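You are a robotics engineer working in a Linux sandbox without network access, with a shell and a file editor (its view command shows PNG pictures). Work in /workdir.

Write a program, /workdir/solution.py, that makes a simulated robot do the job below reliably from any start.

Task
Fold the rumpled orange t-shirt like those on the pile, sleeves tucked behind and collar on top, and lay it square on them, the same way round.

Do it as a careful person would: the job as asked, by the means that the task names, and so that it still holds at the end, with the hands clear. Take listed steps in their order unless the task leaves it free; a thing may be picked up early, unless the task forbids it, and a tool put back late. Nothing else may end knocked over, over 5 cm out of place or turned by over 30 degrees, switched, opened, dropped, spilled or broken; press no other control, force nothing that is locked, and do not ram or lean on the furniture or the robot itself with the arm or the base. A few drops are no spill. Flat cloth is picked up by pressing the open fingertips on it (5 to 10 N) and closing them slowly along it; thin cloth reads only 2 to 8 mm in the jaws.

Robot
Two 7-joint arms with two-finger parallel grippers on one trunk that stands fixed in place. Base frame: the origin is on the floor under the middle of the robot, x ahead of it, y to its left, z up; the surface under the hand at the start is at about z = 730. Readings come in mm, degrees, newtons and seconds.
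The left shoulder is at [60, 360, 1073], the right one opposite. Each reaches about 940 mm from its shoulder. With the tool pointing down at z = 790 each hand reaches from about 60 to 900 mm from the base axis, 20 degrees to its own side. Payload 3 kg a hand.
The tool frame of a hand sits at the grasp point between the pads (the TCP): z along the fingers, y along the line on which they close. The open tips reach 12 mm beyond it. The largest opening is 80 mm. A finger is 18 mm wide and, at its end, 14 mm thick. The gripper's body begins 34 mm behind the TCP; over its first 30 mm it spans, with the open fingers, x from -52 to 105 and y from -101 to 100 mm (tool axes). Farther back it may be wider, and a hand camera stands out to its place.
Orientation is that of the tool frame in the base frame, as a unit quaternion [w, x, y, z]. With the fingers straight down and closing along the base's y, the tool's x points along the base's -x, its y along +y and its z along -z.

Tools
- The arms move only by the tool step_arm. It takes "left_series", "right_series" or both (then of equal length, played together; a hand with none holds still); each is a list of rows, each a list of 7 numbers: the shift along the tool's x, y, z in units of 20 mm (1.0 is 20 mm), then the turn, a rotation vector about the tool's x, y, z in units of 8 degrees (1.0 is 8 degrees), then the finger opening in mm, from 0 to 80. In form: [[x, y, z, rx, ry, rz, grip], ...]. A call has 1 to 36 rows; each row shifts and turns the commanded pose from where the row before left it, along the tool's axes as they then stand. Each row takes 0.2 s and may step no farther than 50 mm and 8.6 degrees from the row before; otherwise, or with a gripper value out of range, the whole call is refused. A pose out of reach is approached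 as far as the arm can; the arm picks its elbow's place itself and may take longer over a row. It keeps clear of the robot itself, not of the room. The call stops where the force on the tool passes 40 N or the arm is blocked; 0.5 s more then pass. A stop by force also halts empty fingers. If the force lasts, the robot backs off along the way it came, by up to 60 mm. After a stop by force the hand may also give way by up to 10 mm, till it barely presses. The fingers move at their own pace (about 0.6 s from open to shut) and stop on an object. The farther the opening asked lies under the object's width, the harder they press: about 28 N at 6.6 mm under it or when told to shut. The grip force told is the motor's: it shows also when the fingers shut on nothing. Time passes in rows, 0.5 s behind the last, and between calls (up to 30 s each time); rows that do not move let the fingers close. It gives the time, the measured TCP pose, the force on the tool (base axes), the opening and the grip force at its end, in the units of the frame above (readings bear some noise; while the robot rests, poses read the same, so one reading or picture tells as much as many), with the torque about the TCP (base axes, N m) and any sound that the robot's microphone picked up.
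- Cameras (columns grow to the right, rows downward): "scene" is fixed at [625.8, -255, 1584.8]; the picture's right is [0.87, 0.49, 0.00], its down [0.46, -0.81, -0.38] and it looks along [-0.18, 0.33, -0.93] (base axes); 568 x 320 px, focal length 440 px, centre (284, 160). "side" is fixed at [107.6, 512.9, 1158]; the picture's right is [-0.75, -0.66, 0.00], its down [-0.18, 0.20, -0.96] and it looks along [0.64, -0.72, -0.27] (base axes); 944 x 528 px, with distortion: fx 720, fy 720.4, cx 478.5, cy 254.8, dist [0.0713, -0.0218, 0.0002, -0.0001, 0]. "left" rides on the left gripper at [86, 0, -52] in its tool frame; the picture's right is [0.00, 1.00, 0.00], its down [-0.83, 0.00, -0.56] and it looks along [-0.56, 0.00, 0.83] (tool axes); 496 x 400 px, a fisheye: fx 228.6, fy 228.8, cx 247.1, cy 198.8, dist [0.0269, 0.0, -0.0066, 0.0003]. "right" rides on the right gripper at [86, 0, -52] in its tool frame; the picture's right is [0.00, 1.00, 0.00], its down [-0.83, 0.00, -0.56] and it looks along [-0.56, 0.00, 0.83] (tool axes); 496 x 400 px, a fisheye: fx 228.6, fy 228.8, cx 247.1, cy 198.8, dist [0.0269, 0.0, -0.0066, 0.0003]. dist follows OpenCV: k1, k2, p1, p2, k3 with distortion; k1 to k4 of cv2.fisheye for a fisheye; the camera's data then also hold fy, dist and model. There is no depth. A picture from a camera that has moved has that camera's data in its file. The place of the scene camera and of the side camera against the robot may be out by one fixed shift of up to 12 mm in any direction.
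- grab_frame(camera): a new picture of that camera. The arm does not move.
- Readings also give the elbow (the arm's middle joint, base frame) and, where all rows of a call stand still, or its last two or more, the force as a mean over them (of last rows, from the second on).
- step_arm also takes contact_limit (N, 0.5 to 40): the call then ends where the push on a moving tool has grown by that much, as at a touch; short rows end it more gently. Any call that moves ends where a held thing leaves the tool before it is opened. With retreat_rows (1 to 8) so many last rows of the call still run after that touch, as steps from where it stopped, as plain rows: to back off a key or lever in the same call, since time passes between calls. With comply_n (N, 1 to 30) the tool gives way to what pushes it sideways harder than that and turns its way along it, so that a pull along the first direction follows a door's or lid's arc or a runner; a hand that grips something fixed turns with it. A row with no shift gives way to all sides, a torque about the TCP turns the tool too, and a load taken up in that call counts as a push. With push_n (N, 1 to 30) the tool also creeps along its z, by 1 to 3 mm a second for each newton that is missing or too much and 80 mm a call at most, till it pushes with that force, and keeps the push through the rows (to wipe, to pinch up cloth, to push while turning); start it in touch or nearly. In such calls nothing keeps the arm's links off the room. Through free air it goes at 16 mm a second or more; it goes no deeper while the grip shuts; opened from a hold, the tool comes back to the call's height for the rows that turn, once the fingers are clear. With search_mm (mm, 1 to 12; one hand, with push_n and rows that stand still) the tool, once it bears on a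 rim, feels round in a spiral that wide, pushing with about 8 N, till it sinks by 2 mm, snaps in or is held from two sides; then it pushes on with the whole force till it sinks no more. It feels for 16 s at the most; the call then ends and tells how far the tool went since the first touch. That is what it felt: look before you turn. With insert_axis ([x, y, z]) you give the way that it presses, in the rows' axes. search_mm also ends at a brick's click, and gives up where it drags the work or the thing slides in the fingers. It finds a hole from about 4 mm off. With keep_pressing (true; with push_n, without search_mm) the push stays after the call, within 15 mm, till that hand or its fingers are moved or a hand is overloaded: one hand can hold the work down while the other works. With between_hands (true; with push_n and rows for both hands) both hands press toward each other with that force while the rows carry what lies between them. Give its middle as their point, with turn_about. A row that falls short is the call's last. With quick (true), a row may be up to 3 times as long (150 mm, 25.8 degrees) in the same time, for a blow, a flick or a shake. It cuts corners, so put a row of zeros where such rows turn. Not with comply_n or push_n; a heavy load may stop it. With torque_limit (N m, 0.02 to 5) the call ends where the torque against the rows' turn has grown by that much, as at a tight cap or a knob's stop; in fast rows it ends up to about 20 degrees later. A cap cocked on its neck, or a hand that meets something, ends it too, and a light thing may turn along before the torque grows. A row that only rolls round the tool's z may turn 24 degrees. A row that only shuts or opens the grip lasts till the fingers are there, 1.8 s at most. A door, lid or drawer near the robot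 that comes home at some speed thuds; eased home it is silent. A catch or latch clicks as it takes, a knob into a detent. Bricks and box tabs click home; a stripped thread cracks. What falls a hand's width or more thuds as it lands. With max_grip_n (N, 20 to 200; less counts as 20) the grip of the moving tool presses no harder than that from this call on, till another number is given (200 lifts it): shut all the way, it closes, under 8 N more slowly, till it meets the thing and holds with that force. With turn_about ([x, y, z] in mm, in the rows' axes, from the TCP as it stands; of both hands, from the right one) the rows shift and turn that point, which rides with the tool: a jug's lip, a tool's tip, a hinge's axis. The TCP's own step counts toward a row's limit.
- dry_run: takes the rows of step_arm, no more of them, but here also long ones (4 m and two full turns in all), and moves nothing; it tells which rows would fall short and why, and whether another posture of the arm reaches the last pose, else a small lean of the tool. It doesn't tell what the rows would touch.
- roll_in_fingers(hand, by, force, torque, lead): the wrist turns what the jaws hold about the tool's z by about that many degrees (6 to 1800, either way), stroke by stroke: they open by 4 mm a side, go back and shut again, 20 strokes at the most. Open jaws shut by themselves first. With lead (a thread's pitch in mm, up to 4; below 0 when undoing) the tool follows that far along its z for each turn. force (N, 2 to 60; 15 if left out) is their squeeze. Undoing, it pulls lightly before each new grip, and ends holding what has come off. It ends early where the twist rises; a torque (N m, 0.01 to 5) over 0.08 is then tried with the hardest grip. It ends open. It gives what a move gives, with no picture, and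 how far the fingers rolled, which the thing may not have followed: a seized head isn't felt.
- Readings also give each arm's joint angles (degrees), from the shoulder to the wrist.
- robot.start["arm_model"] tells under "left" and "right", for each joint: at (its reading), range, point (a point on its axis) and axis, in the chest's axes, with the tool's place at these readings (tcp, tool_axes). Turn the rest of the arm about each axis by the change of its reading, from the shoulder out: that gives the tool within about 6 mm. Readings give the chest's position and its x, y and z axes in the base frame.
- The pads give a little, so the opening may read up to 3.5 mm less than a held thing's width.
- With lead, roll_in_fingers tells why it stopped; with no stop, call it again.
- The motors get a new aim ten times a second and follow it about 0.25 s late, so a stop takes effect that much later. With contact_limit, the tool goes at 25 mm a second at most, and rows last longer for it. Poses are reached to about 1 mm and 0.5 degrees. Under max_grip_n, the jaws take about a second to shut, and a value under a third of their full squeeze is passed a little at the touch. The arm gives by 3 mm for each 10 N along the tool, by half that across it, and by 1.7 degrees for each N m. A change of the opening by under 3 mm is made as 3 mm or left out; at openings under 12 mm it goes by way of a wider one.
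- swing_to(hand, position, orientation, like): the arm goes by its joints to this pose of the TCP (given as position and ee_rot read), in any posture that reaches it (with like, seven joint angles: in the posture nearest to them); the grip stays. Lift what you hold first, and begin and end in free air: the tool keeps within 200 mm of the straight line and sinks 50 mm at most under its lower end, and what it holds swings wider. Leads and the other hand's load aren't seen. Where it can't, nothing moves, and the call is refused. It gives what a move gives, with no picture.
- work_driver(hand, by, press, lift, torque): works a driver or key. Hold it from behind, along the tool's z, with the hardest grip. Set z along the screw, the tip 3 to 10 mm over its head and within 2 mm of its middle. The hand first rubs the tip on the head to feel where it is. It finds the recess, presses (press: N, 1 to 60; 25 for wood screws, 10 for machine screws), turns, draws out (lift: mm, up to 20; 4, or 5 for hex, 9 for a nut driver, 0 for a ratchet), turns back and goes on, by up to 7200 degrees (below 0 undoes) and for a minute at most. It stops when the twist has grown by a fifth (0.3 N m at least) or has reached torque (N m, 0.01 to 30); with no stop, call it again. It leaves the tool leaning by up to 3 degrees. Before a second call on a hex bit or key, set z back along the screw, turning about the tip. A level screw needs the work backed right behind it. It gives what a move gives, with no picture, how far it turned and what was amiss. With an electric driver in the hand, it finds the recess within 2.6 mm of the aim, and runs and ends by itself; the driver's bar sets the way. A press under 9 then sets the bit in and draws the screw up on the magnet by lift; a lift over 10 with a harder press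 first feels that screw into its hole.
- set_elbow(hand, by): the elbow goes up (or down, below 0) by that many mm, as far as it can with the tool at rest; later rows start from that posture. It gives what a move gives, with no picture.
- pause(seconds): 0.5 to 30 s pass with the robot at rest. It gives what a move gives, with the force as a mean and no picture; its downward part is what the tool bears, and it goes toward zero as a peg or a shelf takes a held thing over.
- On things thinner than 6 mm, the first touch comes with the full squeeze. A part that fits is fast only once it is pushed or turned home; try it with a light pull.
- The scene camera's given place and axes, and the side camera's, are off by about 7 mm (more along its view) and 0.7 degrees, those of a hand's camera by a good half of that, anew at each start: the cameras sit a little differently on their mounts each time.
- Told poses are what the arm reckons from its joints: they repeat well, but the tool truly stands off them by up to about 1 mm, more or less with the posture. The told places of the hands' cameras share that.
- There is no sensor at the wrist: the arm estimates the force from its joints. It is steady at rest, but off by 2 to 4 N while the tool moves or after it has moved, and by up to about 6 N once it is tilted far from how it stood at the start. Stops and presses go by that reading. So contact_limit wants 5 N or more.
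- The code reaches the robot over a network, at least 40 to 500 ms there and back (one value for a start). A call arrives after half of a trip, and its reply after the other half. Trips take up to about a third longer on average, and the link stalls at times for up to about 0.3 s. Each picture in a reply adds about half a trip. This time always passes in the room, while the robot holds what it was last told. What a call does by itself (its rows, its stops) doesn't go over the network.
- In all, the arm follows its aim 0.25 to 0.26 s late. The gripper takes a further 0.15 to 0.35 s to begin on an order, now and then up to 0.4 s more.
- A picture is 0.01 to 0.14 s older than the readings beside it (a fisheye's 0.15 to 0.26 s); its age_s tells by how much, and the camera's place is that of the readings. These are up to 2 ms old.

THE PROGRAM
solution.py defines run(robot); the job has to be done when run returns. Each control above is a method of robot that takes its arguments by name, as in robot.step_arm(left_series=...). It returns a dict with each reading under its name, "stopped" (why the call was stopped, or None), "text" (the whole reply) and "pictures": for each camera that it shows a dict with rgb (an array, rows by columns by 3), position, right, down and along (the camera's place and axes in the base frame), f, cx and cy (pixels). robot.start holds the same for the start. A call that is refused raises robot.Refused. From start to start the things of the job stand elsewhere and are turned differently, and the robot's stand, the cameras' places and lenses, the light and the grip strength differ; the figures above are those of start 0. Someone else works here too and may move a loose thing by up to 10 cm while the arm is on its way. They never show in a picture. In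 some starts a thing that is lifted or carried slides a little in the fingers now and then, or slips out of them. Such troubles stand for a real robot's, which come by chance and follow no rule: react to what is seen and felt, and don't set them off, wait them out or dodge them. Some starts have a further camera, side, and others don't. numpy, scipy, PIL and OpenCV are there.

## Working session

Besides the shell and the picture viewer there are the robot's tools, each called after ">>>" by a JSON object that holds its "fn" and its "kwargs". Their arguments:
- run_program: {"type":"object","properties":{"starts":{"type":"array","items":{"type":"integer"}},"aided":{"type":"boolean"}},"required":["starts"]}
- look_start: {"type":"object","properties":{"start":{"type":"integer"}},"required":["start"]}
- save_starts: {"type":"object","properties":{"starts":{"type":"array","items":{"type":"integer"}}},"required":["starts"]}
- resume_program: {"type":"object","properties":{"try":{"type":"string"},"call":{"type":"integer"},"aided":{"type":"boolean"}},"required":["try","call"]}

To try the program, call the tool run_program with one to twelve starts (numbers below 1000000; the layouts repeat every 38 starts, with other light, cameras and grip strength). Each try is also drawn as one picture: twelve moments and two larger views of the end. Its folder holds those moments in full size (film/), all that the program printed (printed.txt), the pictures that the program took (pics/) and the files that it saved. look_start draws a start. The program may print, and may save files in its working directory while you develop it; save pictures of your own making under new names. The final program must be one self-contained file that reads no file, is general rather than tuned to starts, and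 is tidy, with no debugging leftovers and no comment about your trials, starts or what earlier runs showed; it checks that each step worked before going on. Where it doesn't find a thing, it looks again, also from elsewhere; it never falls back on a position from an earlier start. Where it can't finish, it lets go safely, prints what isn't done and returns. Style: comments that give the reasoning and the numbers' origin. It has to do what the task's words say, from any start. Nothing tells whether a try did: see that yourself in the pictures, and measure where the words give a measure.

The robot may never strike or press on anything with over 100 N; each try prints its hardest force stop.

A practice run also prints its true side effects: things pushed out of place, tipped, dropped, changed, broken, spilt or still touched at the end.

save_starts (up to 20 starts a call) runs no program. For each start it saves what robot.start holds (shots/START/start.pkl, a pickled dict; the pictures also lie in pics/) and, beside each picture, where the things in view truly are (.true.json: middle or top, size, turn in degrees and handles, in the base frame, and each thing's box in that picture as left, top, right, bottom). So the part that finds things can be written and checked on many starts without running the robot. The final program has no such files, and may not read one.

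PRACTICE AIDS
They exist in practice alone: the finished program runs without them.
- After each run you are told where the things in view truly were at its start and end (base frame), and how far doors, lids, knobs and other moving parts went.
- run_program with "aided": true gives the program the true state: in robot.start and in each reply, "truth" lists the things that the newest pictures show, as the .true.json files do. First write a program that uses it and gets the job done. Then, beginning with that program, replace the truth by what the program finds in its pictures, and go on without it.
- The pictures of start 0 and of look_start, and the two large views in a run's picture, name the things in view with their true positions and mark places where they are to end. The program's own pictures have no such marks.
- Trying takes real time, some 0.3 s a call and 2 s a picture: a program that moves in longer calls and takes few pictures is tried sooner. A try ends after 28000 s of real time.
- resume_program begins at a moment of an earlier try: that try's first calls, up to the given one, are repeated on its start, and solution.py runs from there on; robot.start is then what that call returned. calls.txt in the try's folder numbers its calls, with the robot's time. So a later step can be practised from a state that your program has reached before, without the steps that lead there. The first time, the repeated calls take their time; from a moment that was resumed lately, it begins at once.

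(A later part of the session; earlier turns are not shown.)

```bash
cd /workdir; cat src/a_motion.py
```

```text
"""Fold the rumpled t-shirt like those on the pile and lay it square on them.

1. Open it. Hung from a tip, the corner farthest from that tip hangs lowest, so going from lowest
   point to lowest point brings a shoulder and a corner of the hem into the hands.
2. Hang it by a line down one side and lay it down again. Each time, pleats drop out and what lay
   beyond the pinches is folded over. That goes on till it lies face down, its near side folded in.
3. Fold the far side in, and the hem up onto the shoulders.
4. Lift the packet by its fold and lay it on the pile, collar up. If both hands cannot work over
   the pile, it is slid within their reach first, and back to its place afterwards.

Before all that, the hands' cameras are aligned on the print of the pile's top shirt.
Each step is checked by the opening of the jaws or in the pictures of the hands' cameras. If one
fails, the hands let go and the job begins anew from what lies on the table.
Lengths are in mm and angles in degrees, in the base frame.
"""
import contextlib
import itertools
import re

import cv2
import numpy as np
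from scipy.optimize import least_squares
from scipy.spatial import cKDTree
from scipy.spatial.transform import Rotation, Slerp

TABLE = 730.0                           # this and the next few are from the robot's description
HANDS = ("left", "right")
OUT = {"left": 1.0, "right": -1.0}      # sign of y on a hand's own side
SHOULDER = {h: np.array([60.0, 360.0 * OUT[h], 1073.0]) for h in HANDS}
DOWN = np.diag([-1.0, 1.0, -1.0])       # fingers down, closing along y
TIP = 12.0                              # the fingertips reach this far past the TCP


class Trouble(Exception):
    """A step did not come out as planned; the table has to be looked at anew."""


def unit(v):
    v = np.asarray(v, float)
    return v / max(np.linalg.norm(v), 1e-9)


def heading(v):
    return float(np.degrees(np.arctan2(v[1], v[0])))


def way(degrees):
    return np.array([np.cos(np.radians(degrees)), np.sin(np.radians(degrees))])


def wrap(degrees, middle=0.0, period=360.0):
    return (degrees - middle + period / 2) % period - period / 2 + middle


# ---------------------------------------------------------------- moving

def spare_reach(hand, position, finger_axis):
    """How much farther (mm) the wrist could go. From the arm model: the wrist centre lies
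    207 mm behind the TCP and 88 mm off the tool's axis, and at most 719 mm from the shoulder."""
    to_shoulder = SHOULDER[hand] - (position - 207.0 * finger_axis)
    along = np.sum(to_shoulder * finger_axis, -1)
    across = np.sqrt(np.maximum(np.sum(to_shoulder ** 2, -1) - along ** 2, 0.0))
    return 719.0 - np.hypot(along, across - 88.0)


def attitude(yaw, pitch, roll):
    """Tool axes. At yaw 0 the hand's camera is on the robot's side and looks ahead;
    a positive pitch swings the fingers ahead, a positive roll to the hand's left."""
    angles = np.stack([yaw, -np.asarray(pitch), roll], -1)
    return Rotation.from_euler("ZYX", angles, degrees=True).as_matrix() @ DOWN


def ease_of_reach(hand, position, finger_axis):
    """Zero where the wrist is neither stretched out nor folded up, else the mm that are missing.
    The elbow's range lets the wrist come no nearer to the shoulder than 212 mm; both limits get a margin."""
    spare = spare_reach(hand, position, finger_axis)
    return np.minimum(spare - 8.0, 0.0) + np.minimum(719.0 - spare - 228.0, 0.0)


def leaned(hand, poses):
    """Tool axes for rows of poses, leaning to or from the shoulder as far as reach demands."""
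    axes = attitude(poses[:, 3], poses[:, 4], poses[:, 5])
    out = poses[:, :3] - SHOULDER[hand]
    hinge = np.stack([out[:, 1], -out[:, 0], 0 * out[:, 0]], -1)
    hinge /= np.linalg.norm(hinge, axis=1, keepdims=True)
    z = axes[:, :, 2]
    hinge[spare_reach(hand, poses[:, :3], z) > 250] *= -1       # in the inner half of the reach, the other way
    leans = np.radians(np.arange(0.0, 70.0, 0.5))[:, None, None]
    tried = (z * np.cos(leans) + np.cross(hinge, z) * np.sin(leans)
             + hinge * np.sum(hinge * z, -1, keepdims=True) * (1 - np.cos(leans)))
    best = np.argmax(ease_of_reach(hand, poses[:, :3], tried), 0)
    return Rotation.from_rotvec(hinge * leans[best, 0]).as_matrix() @ axes


def between(frames, places):
    """Poses at fractional places in a list of them; the fingers take each opening at once."""
    poses = np.stack([np.interp(places, np.arange(len(frames)), c) for c in frames.T], 1)
    poses[:, 6] = frames[np.ceil(places - 1e-6).astype(int), 6]
    return poses


def level_pitch(hand, position, yaw, wanted=0.0):
    """The pitch nearest to the wanted one that brings a spot in reach with both fingertips level,
    and the mm of reach still missing. Beyond 22 degrees the hand's camera would touch the table."""
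    pitches = np.array(sorted(np.arange(-35.0, 22.5), key=lambda p: abs(p - wanted)))
    ease = ease_of_reach(hand, np.asarray(position), attitude(yaw + 0 * pitches, pitches, 0 * pitches)[:, :, 2])
    return pitches[np.argmax(ease)], -ease.max()


def stance(hand, spot, yaw, surface=TABLE):
    """Place, yaw and pitch for a pinch. Leaning sideways lifts one fingertip off the cloth, so far
    out the hand rather turns a little. 20 mm of missing reach make a lean of about 7 degrees."""
    tried = []
    for turn in (0, 15, -15, 30, -30, 45, -45, 60, -60):
        pitch, missing = level_pitch(hand, [*spot, surface + TIP], yaw + turn)
        tried.append((max(missing, 20.0), abs(turn), yaw + turn, pitch))
    _, _, yaw, pitch = min(tried)
    return dict(xy=np.asarray(spot), yaw=yaw, pitch=pitch, roll=0)


class Arms:
    """Both arms, steered by poses [x, y, z, yaw, pitch, roll, opening] in the base frame."""

    def __init__(self, robot):
        self.robot = robot
        self.now = robot.start
        self.script = None              # while a list, moves are noted in it and not made
        self.aim = {}                   # the pose that each hand was last sent to
        self.mounts = dict.fromkeys(HANDS, np.zeros(6))     # how each hand's camera sits off its told place
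        self.rested = None              # the reading after which the arms were last left to settle
        for h in HANDS:
            self.aim[h] = np.full(7, 0.0 if self.now[h + "_grasp_force"] > 10 else min(self.opening(h), 80.0))
            self._take_measured(h)

    def at(self, hand):
        return np.array(self.now[hand + "_position"], float)

    def axes(self, hand):
        w, x, y, z = self.now[hand + "_ee_rot"]
        return Rotation.from_quat([x, y, z, w]).as_matrix()

    def opening(self, hand):
        return float(self.now[hand + "_grip_width"])

    def holds(self, hand):
        """Shut on nothing the jaws read 0, on this cloth 2 to 8 mm."""
        return self.aim[hand][6] == 0 and self.opening(hand) > 1.2

    def picture(self, hand):
        """A picture is up to 0.26 s older than the pose told with it, so after a move the arms settle first."""
        if self.rested is not self.now:
            self.robot.pause(seconds=0.5)
            self.rested = self.now
        return remounted(self.robot.grab_frame(camera=hand)["pictures"][hand], self.mounts[hand])

    def _take_measured(self, hand):
        yaw, pitch, roll = Rotation.from_matrix(self.axes(hand) @ DOWN).as_euler("ZYX", degrees=True)
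        self.aim[hand][:6] = [*self.at(hand), wrap(yaw, -60 * OUT[hand]), -pitch, roll]

    def _missed(self, hand, pose):
        """The arm gives by up to 12 mm before the force stop at 40 N; more means that it did not get there."""
        return np.linalg.norm(self.at(hand) - pose[:3]) > 12

    def _keyframes(self, hand, steps, count):
        """Each step is a dict that changes the pose, or some of xy, x, y, z, yaw, pitch, roll and grip."""
        slots = dict(pose=slice(0, 7), xy=slice(0, 2), x=0, y=1, z=2, yaw=3, pitch=4, roll=5, grip=6)
        frames = [self.aim[hand].copy()]
        for step in list(steps) + [{}] * (count - len(steps)):
            frames.append(frames[-1].copy())
            for name, value in step.items():
                frames[-1][slots[name]] = value
        return np.array(frames)

    def move(self, steps, pace=45.0, ease=0, wait=0, **options):
        """Take the hands through their lists of steps, in time with each other. pace is in mm a
        row; ease spreads the start and the stop over that many rows, so that hanging cloth
        swings less; wait adds rows at rest."""
        count = max(len(s) for s in steps.values())
        frames = {h: self._keyframes(h, steps.get(h, []), count) for h in HANDS}
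        if self.script is not None:
            self.script += [{h: frames[h][k + 1] for h in HANDS} for k in range(count)]
            self.aim = {h: frames[h][-1].copy() for h in HANDS}
            return
        # Each step is cut into 60 pieces, and the rows are spread over what those take of a row's limits.
        grid = np.linspace(0, count, 60 * count + 1)
        dense, axes, cost = {}, {}, np.zeros(len(grid) - 1)
        for h in steps:
            dense[h] = between(frames[h], grid)
            axes[h] = Rotation.from_matrix(leaned(h, dense[h]))
            shift = np.linalg.norm(np.diff(dense[h][:, :3], axis=0), axis=1)
            turn = np.degrees((axes[h][:-1].inv() * axes[h][1:]).magnitude())
            cost = np.maximum(cost, np.maximum(shift / pace, turn / 7.5))   # a row turns 8.6 at most
        done = np.concatenate([[0.0], np.cumsum(cost + 1e-6)])
        rows = max(int(np.ceil(done[-1] + ease - 0.01)), 1)
        k = np.arange(rows) + 0.5
        speed = np.minimum(1.0, np.minimum(k, rows - k) / ease) if ease else np.ones(rows)
        place = np.interp(np.cumsum(speed) / speed.sum() * done[-1], done, np.arange(len(grid)))
        place = np.concatenate([place, place[-1:].repeat(wait)])
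        paths = {h: (between(frames[h], place / 60), Slerp(np.arange(len(grid)), axes[h])(place).as_matrix())
                 for h in steps}
        for first in range(0, len(place), 36):      # a call takes 36 rows
            self._play({h: (p[first:first + 36], r[first:first + 36]) for h, (p, r) in paths.items()}, options)

    def rows(self, steps, **options):
        """Play the steps as they are, one to a row, and go on from the height where they end."""
        if self.script is not None:
            return self.move({h: steps[h][-1:] for h in steps})
        poses = {h: self._keyframes(h, steps[h], len(steps[h]))[1:] for h in steps}
        self._play({h: (p, leaned(h, p)) for h, p in poses.items()}, options)
        for h in steps:
            self.aim[h][2] = self.at(h)[2]

    def _series(self, paths, longest=(49.5, 8.5)):
        """Rows, each in the tool's axes as the row before leaves them, and just within a row's limits."""
        series = {}
        for h, (poses, axes) in paths.items():
            position, frame, rows = self.at(h), self.axes(h), []
            for pose, wanted in zip(poses, axes):
                shift = frame.T @ (pose[:3] - position)
                turn = np.degrees(Rotation.from_matrix(frame.T @ wanted).as_rotvec())
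                shift *= min(1.0, longest[0] / max(np.linalg.norm(shift), 1e-9))
                turn *= min(1.0, longest[1] / max(np.linalg.norm(turn), 1e-9))
                rows.append([*(shift / 20).tolist(), *(turn / 8).tolist(), float(pose[6])])
                position = position + frame @ shift
                frame = frame @ Rotation.from_rotvec(turn, degrees=True).as_matrix()
            series[h + "_series"] = rows
        return series

    def _play(self, paths, options):
        try:
            self.now = self.robot.step_arm(**self._series(paths), **options)
        except self.robot.Refused as refusal:
            raise Trouble("a move was refused: %s" % refusal) from refusal
        short = False
        for h, (poses, _) in paths.items():
            self.aim[h] = poses[-1].copy()
            if self._missed(h, poses[-1]) or self.now["stopped"]:
                short = True
                self._take_measured(h)
        if short:
            raise Trouble("a move fell short: %s" % (self.now["stopped"] or "out of reach"))

    def swing(self, hand, pose, elbow):
        """Go by the joints to a pose in free air, with the elbow from upright (0) to turned out (1).
        Turned out, it keeps the forearms apart, and the wrist from lining up with the forearm."""
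        inward = -OUT[hand] * heading(pose[:2] - SHOULDER[hand][:2])
        # The first joint points the arm at the place, and the last one takes that turn back. The other
        # angles are about those of an arm over the table; they only have to be nearest to the right posture.
        like = [inward - 60 * elbow, 55 * elbow, 75 * elbow, 125, -60 * elbow, 55,
                inward + OUT[hand] * pose[3] + 20 * elbow]
        x, y, z, w = Rotation.from_matrix(leaned(hand, pose[None])[0]).as_quat().tolist()
        try:
            self.now = self.robot.swing_to(hand=hand, position=pose[:3].tolist(), orientation=[w, x, y, z],
                                           like=[float(a) for a in like])
        except self.robot.Refused:
            log('swing refused')
            return False
        self.aim[hand][:6] = pose[:6]
        if self._missed(hand, pose) or self.now["stopped"]:
            self._take_measured(hand)
        return True

    def travel(self, goals, clear=TABLE + 200.0, upright=True):
        """Take empty hands up and over to poses in free air. An arm that has wound itself up goes
        by its joints instead, and so does one whose elbow (the third joint) has strayed from upright."""
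        poses = {h: self._keyframes(h, [goals[h]], 1)[-1] for h in goals}
        try:
            self.move({h: [dict(z=max(self.aim[h][2], clear)), goals[h]] for h in goals})
        except Trouble:
            if "force" in str(self.now["stopped"]):
                raise
        for h in goals:
            if self._missed(h, poses[h]) or (upright and abs(self.now[h + "_joint angles"][2]) > 35):
                self.swing(h, poses[h], 0.0)
        if any(self._missed(h, poses[h]) for h in goals):
            self.move({h: [goals[h]] for h in goals})

    def _first_short_row(self, paths):
        try:
            text = self.robot.dry_run(**self._series(paths, (np.inf, np.inf)))["text"]
        except self.robot.Refused:
            return np.inf
        return min([int(row) for row in re.findall(r"row (\d+):", text)], default=np.inf)

    def perform(self, act, hands=HANDS, elbow=0.0):
        """Carry out the moves of act, whose first pose is in free air. An arm cannot change its
        posture while it holds cloth, so a dry run first picks elbows that get through all of them."""
        aim, self.script = {h: self.aim[h].copy() for h in HANDS}, []
        try:
            act()
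        finally:
            script, self.script, self.aim = self.script, None, aim
        frames = {h: np.array([s[h] for s in script]) for h in hands}
        self.travel({h: dict(pose=frames[h][0]) for h in hands}, upright=not elbow)
        places = np.linspace(0, len(script) - 1, 36 // (len(script) - 1) * (len(script) - 1) + 1)[1:]
        paths = {h: (between(frames[h], places), leaned(h, between(frames[h], places))) for h in hands}
        posture, got = dict.fromkeys(hands, 0.0), {}

        def adopt(elbows):
            for h, e in zip(hands, elbows):
                if posture[h] != e and self.swing(h, frames[h][0], e):
                    posture[h] = e

        choices = itertools.product((0.0, 0.5, 1.0), repeat=len(hands))
        for elbows in sorted(choices, key=lambda e: np.abs(np.subtract(e, elbow)).sum()):
            adopt(elbows)
            got[elbows] = self._first_short_row(paths)
            if got[elbows] == np.inf:
                break
        adopt(max(got, key=got.get))
        log('PERFORM', act.__qualname__.split('.')[1], len(places), got)
        act()
```

```bash
cd /workdir; cat src/b_vision.py
```

```text
# ---------------------------------------------------------------- seeing

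CELL = 2.0                              # mm a pixel in the plan view, about what the cameras resolve
PLAN_X = np.arange(100.0, 1260.0, CELL)     # rows of the plan view
PLAN_Y = np.arange(-1000.0, 900.0, CELL)    # its columns
# The print's green, blue, red and purple dots (260 mm2 each), measured on the pile:
# mm from its middle toward the collar, and to the left.
DOTS = np.array([(-14.3, 5.1), (-29.1, -29.3), (-57.1, 54.4), (-83.9, 25.0)])
DOT_HEIGHTS = TABLE + np.array([34.7, 37.1, 39.9, 36.3])
# How far a hand's camera may sit off its told place, by the robot's description: mm along
# the picture's right, its down and its view, and degrees about those.
MOUNT_PLAY = np.array([2.5, 2.5, 5.0, 0.3, 0.3, 0.3])


def project(camera, points):
    """Pixels of base-frame points in a hand's fisheye, and whether each is in free view."""
    ray = points - camera["position"]
    x, y, z = ray @ camera["right"], ray @ camera["down"], ray @ camera["along"]
    r = np.hypot(x, y) + 1e-9
    angle = np.arctan2(r, z)
    bent = angle * np.polyval([*camera["dist"][::-1], 1.0], angle ** 2)
    u = camera["cx"] + camera["f"] * bent * x / r
    v = camera["cy"] + camera["fy"] * bent * y / r
    height, width = camera["rgb"].shape[:2]
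    # Beyond 1.02 rad from the axis only the picture's corners are left, which resolve little.
    inside = (angle < 1.02) & (u > 2) & (u < width - 3) & (v > 2) & (v < height - 3)
    # The fingertips begin 13 degrees below the camera's axis, the gripper's body at 36;
    # open fingers leave a window of 14 degrees to each side between them.
    below, aside = np.arctan2(y, z), np.arctan2(abs(x), z)
    free = (below < np.radians(13)) | ((below < np.radians(35)) & (aside < np.radians(14)))
    return u, v, inside & free


def camera_axes(camera):
    return np.array([camera["right"], camera["down"], camera["along"]])


def remounted(camera, error):
    """The camera shifted and turned in its own axes."""
    axes = camera_axes(camera)
    right, down, along = Rotation.from_rotvec(error[3:], degrees=True).as_matrix().T @ axes
    return dict(camera, position=camera["position"] + error[:3] @ axes, right=right, down=down, along=along)


def mount_errors(sightings):
    """The errors of the mounts with which all views put the pile's dots in the same places, and the mm by
    which they then still differ. A sighting is a hand, its camera, and the dots as it seemed to see them."""
    def landed(camera, dots, error):
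        true = remounted(camera, error)
        rays = (dots - camera["position"]) @ camera_axes(camera).T @ camera_axes(true)
        return true["position"][:2] + rays[:, :2] * ((DOT_HEIGHTS - true["position"][2]) / rays[:, 2])[:, None]

    def errors(shares):
        return dict(zip(HANDS, shares.reshape(2, 6) * MOUNT_PLAY))

    def scatter(shares):
        places = np.array([landed(camera, dots, errors(shares)[hand]) for hand, camera, dots in sightings])
        return (places - places.mean(0)).ravel()

    # A dot's middle is found to about 0.7 mm; what the views leave open stays as it was told.
    shares = least_squares(lambda s: np.append(s, scatter(s) / 0.7), np.zeros(12)).x
    return errors(shares), abs(scatter(shares)).max()


def balanced(rgb):
    """Colours as shares of the grey table's, which takes out exposure and colour cast. The table is
    the brighter half of what has little colour."""
    pixels = rgb.reshape(-1, 3)[::7].astype(np.float32) + 1
    grey = pixels[(np.ptp(pixels, axis=1) < 0.3 * pixels.max(1)) & (pixels.mean(1) > 60)]
    if len(grey) < 100:
        grey = pixels
    bright = grey.mean(1)
    table = np.median(grey[bright >= np.median(bright)], 0)
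    return (rgb.astype(np.float32) + 3) / (table + 3)


class Plan:
    """The pictures of one moment, laid on a level plane at the given height."""

    def __init__(self, cameras, height, screen=None):
        """screen: the corners of a box, behind which nothing counts as seen."""
        self.cameras = cameras  # DEV
        grid = np.stack(np.broadcast_arrays(PLAN_X[:, None], PLAN_Y[None], height), -1).astype(np.float32)
        total, weight = 0.0, 0.0
        for camera in cameras:
            u, v, free = project(camera, grid)
            if screen is not None:
                eye = np.asarray(camera["position"])
                shade = eye[:2] + (screen - eye)[:, :2] * ((height - eye[2]) / (screen[:, 2:] - eye[2]))
                free &= ~filled(cv2.convexHull(shade.astype(np.float32))[:, 0])
            colour = cv2.remap(balanced(camera["rgb"]), u.astype(np.float32), v.astype(np.float32), cv2.INTER_LINEAR)
            # Steep views count most: raised cloth is displaced least in them.
            ray = grid - camera["position"]
            share = free * (ray[..., 2] ** 2 / np.sum(ray ** 2, -1)) ** 6
            total, weight = total + colour * share[..., None], weight + share
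        self.seen = weight > 1e-7
        colour = np.where(self.seen[..., None], total / np.maximum(weight, 1e-7)[..., None], 1.0).astype(np.float32)
        self.colour = colour  # DEV
        smooth = cv2.GaussianBlur(colour, (0, 0), 0.8)
        self.light = smooth.mean(2)
        self.red = np.log(smooth[..., 0] / smooth[..., 1])
        self.yellow = np.log(smooth[..., 1] / smooth[..., 2])
        # Against the table, red and yellow read 0.5 and 0.55 on the cloth, 0.22 and 0.35 on
        # wicker, and 0.07 and 0.3 on the print's cream ground.
        self.orange = (self.red > 0.31) & (self.yellow > 0.12)
        self.cream = opened((self.red < 0.14) & (self.red > -0.03) & (self.yellow > 0.17) & (self.light > 0.6), 3)

    def garments(self):
        """Filled masks of all orange things."""
        # The print counts as cloth where it lies near cloth, so that it leaves no gap at an edge.
        printed = grown(self.cream & grown(opened(self.orange, 5), 40), 10) & (self.yellow > 0.17)
        cloth = self.orange | printed
        cloth = opened(cv2.morphologyEx(cloth.astype(np.uint8), cv2.MORPH_CLOSE, disc(2)), 2)
        found = []
        for contour in cv2.findContours(cloth.astype(np.uint8), cv2.RETR_EXTERNAL, cv2.CHAIN_APPROX_NONE)[0]:
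            mask = cv2.drawContours(np.zeros(cloth.shape, np.uint8), [contour], -1, 1, -1) > 0
            if area(mask & self.orange) > 2500:      # less is a glint on the wicker
                found.append(mask)
        return found

    def prints(self):
        """Each print that shows its four darkest dots: the middle and the heading (toward the collar)
        of the folded shirt that would bear it, by how many mm the dots are out of their pattern, and the dots."""
        red, yellow = self.red, self.yellow
        # Each limit lies between a dot's colour and that of the cloth or the cream ground.
        colours = [(red < -0.2) & (yellow > 0.2), (red < 0.1) & (yellow < -0.25),
                   (red > 0.72) & (yellow < 0.36), (red > 0.25) & (yellow < -0.25)]
        spots = []
        for colour in colours:
            _, _, sizes, middles = cv2.connectedComponentsWithStats(colour.astype(np.uint8))
            dot = abs(sizes[:, cv2.CC_STAT_AREA] * CELL ** 2 - 260) < 200
            spots.append([PLAN_X[0], PLAN_Y[0]] + CELL * middles[dot, ::-1])
        found = []
        for green in spots[0]:          # the other dots are at most 73 mm from the green one
            for dots in itertools.product(*(s[np.linalg.norm(s - green, axis=1) < 90] for s in spots[1:])):
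                seen = np.array([green, *dots])
                spread = (DOTS - DOTS.mean(0)).T @ seen
                angle = heading([spread[0, 0] + spread[1, 1], spread[0, 1] - spread[1, 0]])
                middles = seen - DOTS @ turned(angle).T
                misfit = np.linalg.norm(middles - middles.mean(0), axis=1).max()
                found.append((middles.mean(0), angle, misfit, seen))
        return sorted((f for f in found if f[2] < 15), key=lambda f: f[2])


def disc(radius):
    n = 2 * int(round(radius / CELL)) + 1
    return cv2.getStructuringElement(cv2.MORPH_ELLIPSE, (n, n))


def opened(mask, radius):
    return cv2.morphologyEx(mask.astype(np.uint8), cv2.MORPH_OPEN, disc(radius)) > 0


def grown(mask, radius):
    return cv2.distanceTransform((~mask).astype(np.uint8), cv2.DIST_L2, 5) <= radius / CELL


def area(mask):
    return float(np.count_nonzero(mask)) * CELL ** 2


def points_of(mask):
    return np.stack([PLAN_X[rows], PLAN_Y[columns]], 1)


def outline(mask):
    contours = cv2.findContours(mask.astype(np.uint8), cv2.RETR_EXTERNAL, cv2.CHAIN_APPROX_NONE)[0]
    pixels = max(contours, key=len)[:, 0]
    return np.stack([PLAN_X[pixels[:, 1]], PLAN_Y[pixels[:, 0]]], 1)


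def filled(polygon):
    pixels = (np.asarray(polygon)[:, ::-1] - [PLAN_Y[0], PLAN_X[0]]) / CELL
    mask = np.zeros((len(PLAN_X), len(PLAN_Y)), np.uint8)
    return cv2.fillPoly(mask, [np.round(pixels * 8).astype(np.int32)], 1, shift=3) > 0


def tip_direction(mask, tip, radius=45.0):
    """The way that a tip of the outline points."""
    points = points_of(mask)
    return unit(tip - points[np.linalg.norm(points - tip, axis=1) < radius].mean(0))
```

```bash
cd /workdir; cat src/b2_shape.py src/b3_finding.py
```

```text
# ---------------------------------------------------------------- the shirt's cut

# Measured on the shirt lying flat, in mm: (down from the collar, out from the middle line).
LENGTH, HALF_WIDTH = 488.0, 184.0
NECK, SHOULDER_SEAM, SLEEVE_TIP = (2.0, 57.0), (50.0, 150.0), (134.0, 267.0)
CUFF_END, ARMPIT = (217.0, 204.0), (204.0, 176.0)
HALF_CUT = np.array([(16.0, 0.0), (13.0, 35.0), NECK, (12.0, 68.0), SHOULDER_SEAM, (88.0, 215.0), SLEEVE_TIP,
                     CUFF_END, ARMPIT, (LENGTH, HALF_WIDTH), (LENGTH, 0.0)])
CUT = np.vstack([HALF_CUT, HALF_CUT[-2:0:-1] * [1, -1]])


def resampled(polygon, step=5.0):
    """Evenly spaced points of a closed outline, with their outward normals."""
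    x, y = np.asarray(polygon, float).T
    if np.sum(x * np.roll(y, -1) - y * np.roll(x, -1)) < 0:
        x, y = x[::-1], y[::-1]
    x, y = np.append(x, x[0]), np.append(y, y[0])
    run = np.concatenate([[0], np.cumsum(np.hypot(np.diff(x), np.diff(y)))])
    at = np.arange(0, run[-1], step)
    points = np.stack([np.interp(at, run, x), np.interp(at, run, y)], 1)
    along = np.roll(points, -2, 0) - np.roll(points, 2, 0)
    along /= np.linalg.norm(along, axis=1, keepdims=True) + 1e-9
    return points, along[:, ::-1] * [1, -1]


def turned(degrees):
    c, s = way(degrees)
    return np.array([[c, -s], [s, c]])


class Lie:
    """Where the cut lies best in an outline, of which only a part has to match. The score is about
    the mm of outline that do: 500 to 700 with one side folded in, and under 350 for a heap."""

    def __init__(self, mask):
        self.mask = mask
        self.rim, self.normals = resampled(outline(mask))
        self.cut, self.cut_normals = resampled(CUT)
        # Straight sides and hem match any fold line, so the shaped upper edge counts for more.
        self.weights = np.where(self.cut[:, 0] < CUFF_END[0] + 2, 1.0, 0.35)
        self.tree = cKDTree(self.rim)
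        found = [self._refined(*guess) for guess in self._voted()]
        self.score, self.angle, self.origin = max(found, key=lambda f: f[0])

    def _voted(self):
        """At each turn, each pair of points with like normals votes for the shift that joins them.
        Gives the turns and shifts with the most votes."""
        peaks = []
        for angle in range(0, 360, 4):
            rotation = turned(angle)
            i, j = np.nonzero(self.cut_normals @ rotation.T @ self.normals.T > np.cos(np.radians(12)))
            shifts = self.rim[j] - self.cut[i] @ rotation.T
            cells = np.floor((shifts - shifts.min(0)) / 6).astype(int)
            votes = np.zeros(cells.max(0) + 1, np.float32)
            np.add.at(votes, tuple(cells.T), self.weights[i])
            votes = cv2.GaussianBlur(votes, (0, 0), 1.0)
            best = np.unravel_index(np.argmax(votes), votes.shape)
            peaks.append((votes[best], angle, shifts.min(0) + (np.array(best) + 0.5) * 6))
        return [p[1:] for p in sorted(peaks, key=lambda p: -p[0])[:14]]

    def _refined(self, angle, origin):
        """Draw the cut onto the outline by least squares, heeding ever nearer points only. A turn is
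        counted as the mm that it makes 200 mm out, about the shirt's half width."""
        for spread in (14, 12, 10, 8, 7, 6, 6, 6):
            arms, normals = self.cut @ turned(angle).T, self.cut_normals @ turned(angle).T
            distance, j = self.tree.query(arms + origin)
            matched = np.exp(-(distance / spread) ** 2 / 2) * (np.sum(normals * self.normals[j], 1) > 0.85)
            share = (matched * self.weights)[:, None]
            rows = np.column_stack([normals, (arms[:, 0] * normals[:, 1] - arms[:, 1] * normals[:, 0]) / 200])
            error = np.sum((self.rim[j] - arms - origin) * normals, 1)
            step = np.linalg.solve(rows.T @ (rows * share) + 0.5 * np.eye(3), (rows * share).T @ error)
            origin, angle = origin + step[:2], angle + np.degrees(step[2] / 200)
        # Folds only take cloth inward, so what lies outside the cut speaks against a match.
        spilled = area(self.mask & ~grown(filled(self.cut @ turned(angle).T + origin), 12))
        return 5.0 * np.sum(share) - spilled / 150, wrap(angle), origin

    def place(self, down, out):
        return self.origin + turned(self.angle) @ [down, out]

    def local(self, points):
        return (np.asarray(points) - self.origin) @ turned(self.angle)


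# ---------------------------------------------------------------- finding things

PILE_TOP = TABLE + 41.0                 # measured on the pile of two folded shirts, like its size
PILE_SIZE = np.array([244.0, 215.0])    # from fold to collar, and across
NEAR_FOLD = 93.0                        # from the middle line; a fold made by hanging is full, and widens when laid on
WIDTH = 208.0                           # between the side folds; they spread to the pile's width as it is handled


class Frame:
    """Axes of something that lies on the table: along its length, and across to the left of that."""

    def __init__(self, origin, angle):
        self.origin, self.angle = np.asarray(origin, float), float(angle)
        self.along, self.across = way(angle), way(angle + 90)

    def place(self, along, across):
        return self.origin + along * self.along + across * self.across

    def local(self, points):
        return (np.asarray(points) - self.origin) @ turned(self.angle)

    def box(self, size=PILE_SIZE):
        return np.array([self.place(i * size[0] / 2, j * size[1] / 2) for i, j in ((1, 1), (1, -1), (-1, -1), (-1, 1))])

    def leftmost(self):
        return self.box()[:, 1].max()


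def find_edge(cameras):
    """The x of the table's near edge: the last line at which the picture brightens over most of its
    width. Seen from above the table, what lies below hides 17 mm more behind that edge."""
    plan = Plan(cameras, TABLE)
    bare = plan.seen[:-6] & ~plan.orange[:-6] & ~plan.orange[6:]
    rises = np.mean(((plan.light[6:] > 1.07 * plan.light[:-6]) & bare)[:, abs(PLAN_Y) < 250], 1)
    rows = np.nonzero((rises > 0.55) & (PLAN_X[3:-3] < 600))[0]
    return PLAN_X[3 + rows[-1]] - 17 if len(rows) else None


def find_pile(camera, spot=None):
    """The pile by its print. A shirt that lies open shows a print too, but has more cloth round it."""
    plan = Plan([camera], DOT_HEIGHTS.mean())
    piles = [Frame(middle, angle) for middle, angle, misfit, _ in plan.prints() if misfit < 7]

    def crowded(pile):      # the share of cloth in a ring from 25 to 55 mm outside its edges
        ring = filled(pile.box(PILE_SIZE + 110)) & ~filled(pile.box(PILE_SIZE + 50))
        return area(ring & plan.orange) / area(ring)

    # A pile that was seen before may have been moved by 100 mm since, or have gone astray in a shove.
    piles = [p for p in piles if crowded(p) < 0.35 and (spot is None or np.linalg.norm(p.origin - spot) < 200)]
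    return min(piles, key=crowded) if piles else None


def stack_mask(plan, spot):
    """The pile with all that lies on it."""
    stacks = [m for m in plan.garments() if np.linalg.norm(points_of(m).mean(0) - spot) < 200]
    if not stacks:
        raise Trouble("the pile does not show")
    return max(stacks, key=area)


def edge_point(mask, inside, direction):
    """Where a ray from inside a mask leaves it for good."""
    points = inside + np.arange(0.0, 400.0)[:, None] * direction
    cells = np.round((points - [PLAN_X[0], PLAN_Y[0]]) / CELL).astype(int)
    cells = np.clip(cells, 0, np.array(mask.shape) - 1)
    hits = np.nonzero(mask[cells[:, 0], cells[:, 1]])[0]
    if not len(hits):
        raise Trouble("no cloth where it should lie")
    return points[hits[-1]]


def side_line(mask, frame, sign, stations):
    """How far out the cloth reaches on one side of a frame, at each station along it."""
    across = way(frame.angle + 90)
    return np.array([frame.local(edge_point(mask, frame.place(s, 0), sign * across))[1] for s in stations])


class OpenShirt(Lie):
    """The shirt lying open, collar to the left. Its near side is folded over on top, as the hands
    left it; the far side is the one that is pinched next."""

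    def __init__(self, plan, mask):
        super().__init__(mask)
        if self.score < 360 or abs(wrap(self.angle + 90)) > 30:
            raise Trouble("the shirt does not lie open")
        self.face_up = area(opened(~grown(~mask, 10) & ~plan.orange, 3)) > 2500       # a fifth of the print
        self.along, self.out = way(self.angle), way(self.angle + 90)
        self.edge = outline(mask)
        down, self.aside = self.local(self.edge).T
        # The collar's far tip is the highest point round 57 mm out; the hem's corners lie farthest diagonally.
        self.tip = np.argmin(np.where((self.aside > 15) & (self.aside < 105), down, np.inf))
        self.corner, near = (self.edge[np.argmax(self.edge @ (self.along + k * self.out))] for k in (0.8, -0.8))
        self.sleeve = self.edge[np.argmax(self.aside)]
        # With nothing folded under, the hem's corner is square (it reads about 100 degrees) and
        # 502 mm from the collar's tip, and 270 to 320 mm of the hem show.
        circle = np.hypot(PLAN_X[:, None] - self.corner[0], PLAN_Y - self.corner[1]) < 100
        wedge = 360 * area(mask & circle) / (np.pi * 100 ** 2)
        self.length, hem = np.linalg.norm(self.corner - [self.edge[self.tip], near], axis=1)
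        smooth = self.length > 472 and 88 < wedge < 108 and hem > 245
        stations = np.arange(70.0, 421.0, 50.0)
        fold = np.array([self.aside[abs(down - s) < 5].min(initial=0) for s in stations])
        slope, offset = np.polyfit(stations, fold, 1)
        self.fold = Frame(self.place(0, offset), self.angle + np.degrees(slope))
        bow = abs(fold - offset - slope * stations).max()
        # How far the near fold is off its place, going by the collar, the far sleeve and the hem. The collar
        # may end 25 mm off the middle, and the later steps use up some of that. A sleeve may lie askew.
        marks = [self.edge[self.tip], self.sleeve, self.corner]
        self.off = self.fold.local(marks)[:, 1] - [NECK[1], SLEEVE_TIP[1], HALF_WIDTH] - NEAR_FOLD
        self.half_folded = smooth and not self.face_up and bow < 14 and np.all(abs(self.off) < [13, 50, 15])
        log('lie', round(self.score), round(self.angle), 'up', self.face_up, 'length', round(self.length), 'wedge', round(wedge), 'hem', round(hem), smooth, 'bow', round(bow), 'span', (self.off + NEAR_FOLD).round(), self.half_folded)

    def line(self, out_top, out_hem):
        """Pinch places at the ends of a line down the far side, that far from the middle line at the
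        shoulder and at the hem. They are measured off the collar's tip and the hem's corner, as
        pleats may lie between."""
        wanted = np.hypot(np.interp(out_top, HALF_CUT[2:6, 1], HALF_CUT[2:6, 0]) - NECK[0], out_top - NECK[1])
        miss = abs(np.linalg.norm(self.edge - self.edge[self.tip], axis=1) - wanted)
        top = self.edge[np.argmin(np.where(self.aside > self.aside[self.tip], miss, np.inf))]
        hem = edge_point(self.mask, self.corner - (HALF_WIDTH - 3 - out_hem) * self.out - 100 * self.along, self.along)
        # 16 mm in from the edge, the whole width of a finger (18 mm) is on the cloth.
        return {"left": top + 16 * self.along, "right": hem - 16 * self.along}


class Folded(Frame):
    """The shirt with both sides folded in, which should be that long; the frame points from its middle
    to the collar, which lies to the left."""

    def __init__(self, mask, length):
        super().__init__(points_of(mask).mean(0), 90)
        self.mask = mask
        self.length = np.ptp(self.local(points_of(mask))[:, 0])
        stations = np.linspace(25 - self.length / 2, self.length / 2 - 65, 7)   # short of the sloping shoulders
        for _ in range(2):
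            right, left = (side_line(mask, self, sign, stations) for sign in (-1, 1))
            slope, offset = np.polyfit(stations, (right + left) / 2, 1)
            super().__init__(self.place(0, offset), self.angle + np.degrees(slope))
        # A hundredth of the area is a strip of about 3 mm, so a stray corner does not count as the end.
        end, collar = np.percentile(self.local(points_of(mask))[:, 0], [1.0, 99.9]) - [3, 0]
        super().__init__(self.place((end + collar) / 2, 0), self.angle)
        self.length, self.widths = collar - end, left - right
        log('folded', self.origin.round(), round(self.angle, 1), 'length', round(self.length), 'widths', self.widths.round().astype(int).tolist())
        # The size may be 25 mm off the pile's in the end; till then the width grows, and evens out a little.
        if abs(self.length - length) > 22 or abs(self.widths - WIDTH).max() > 26 or abs(self.angle - 90) > 15:
            raise Trouble("the fold came out crooked")


def far_end(mask, frame, half):
    """The end that is away from the collar, between two hands that far from the middle line: its
    place along the frame, and how much farther out it lies at the hand on the frame's right."""
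    right, left = (frame.local(edge_point(mask, frame.place(0, t), -frame.along))[0] for t in (-half, half))
    return (left + right) / 2, np.clip((left - right) / 2, -12, 12)


def creases(plan, region):
    """The mm2 of plain cloth that are 6 % lighter or darker than what lies within a finger's width."""
    plain = region & ~grown(~plan.orange | (plan.red > 0.72), 6)
    fine, coarse = (cv2.GaussianBlur(np.log(plan.light) * plain, (0, 0), blur / CELL)
                    / np.maximum(cv2.GaussianBlur(plain.astype(np.float32), (0, 0), blur / CELL), 1e-3)
                    for blur in (2, 8))
    return area(plain & (abs(fine - coarse) > 0.06))


class Stack:
    """The shirt on the pile, seen from above its right side and above its left one. The top lies
    70 mm over the table, so from one side it would hide what hangs down the other."""

    def __init__(self, cameras, pile):
        self.mask, from_left = (stack_mask(Plan([camera], PILE_TOP + 15), pile.origin) for camera in cameras)
        left_half = filled(Frame(pile.place(0, 200), pile.angle).box([600, 400]))
        whole = np.where(left_half, from_left, self.mask)
        overhang = abs(pile.local(outline(whole))).max(0) - PILE_SIZE / 2
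        sides = [sign * side_line(whole, pile, sign, range(-90, 90, 5)) for sign in (-1, 1)]
        top = Plan(cameras[:1], PILE_TOP + 26)
        # A pleat may hide a dot; the shirt is then taken to lie where it was put.
        self.neck, angle, misfit = np.array([110.0, 0.0]), 0.0, np.inf
        for middle, facing, misfit, _ in top.prints()[:1]:
            angle = wrap(facing - pile.angle)
            # The collar is too faint to be found, but keeps its place against the print within 5 mm.
            self.neck = pile.local(middle) + [94.0 - 0.6 * angle, 26.0 + 1.2 * angle]
        chest = filled(Frame(pile.place(-10, 0), pile.angle).box([160, 180]))
        # What is amiss, its measure, and the limits of a good and of a passable result. Neat means 25 mm
        # for size and edges and 15 for what sticks out; the collar's limits leave room for those 5 mm.
        # Width is no blemish, since laying the shirt again would not make it narrower.
        # On smooth cloth the dots keep their pattern within 4 mm; a pleat shifts them by 6 to 10.
        # A crease from end to end covers over 1200 mm2.
        measures = [("it reaches past the pile's edges", overhang.max(), 22, 25),
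                    ("it is too wide", np.add(*sides).max() - PILE_SIZE[1], np.inf, 25),
                    ("something sticks out", max(side.max() - np.median(side) for side in sides), 14, 15),
                    ("its collar is off the middle", abs(self.neck[1]), 16, 21),
                    ("its collar is not at the far edge", abs(self.neck[0] - 110), 20, 22),
                    ("it lies askew", abs(angle), 8, 10),
                    ("its print is pleated or hidden", misfit, 4.5, 5.5),
                    ("it is creased", creases(top, chest), 750, 1200)]
        self.blemished = any(value > good for _, value, good, _ in measures)
        self.share, self.fault = max((value / passable, what) for what, value, _, passable in measures)
        log('stack over', overhang.round(), 'neck', self.neck.round(), 'angle', round(angle, 1), [round(float(m[1]), 1) for m in measures], self.blemished, round(self.share, 2))
```

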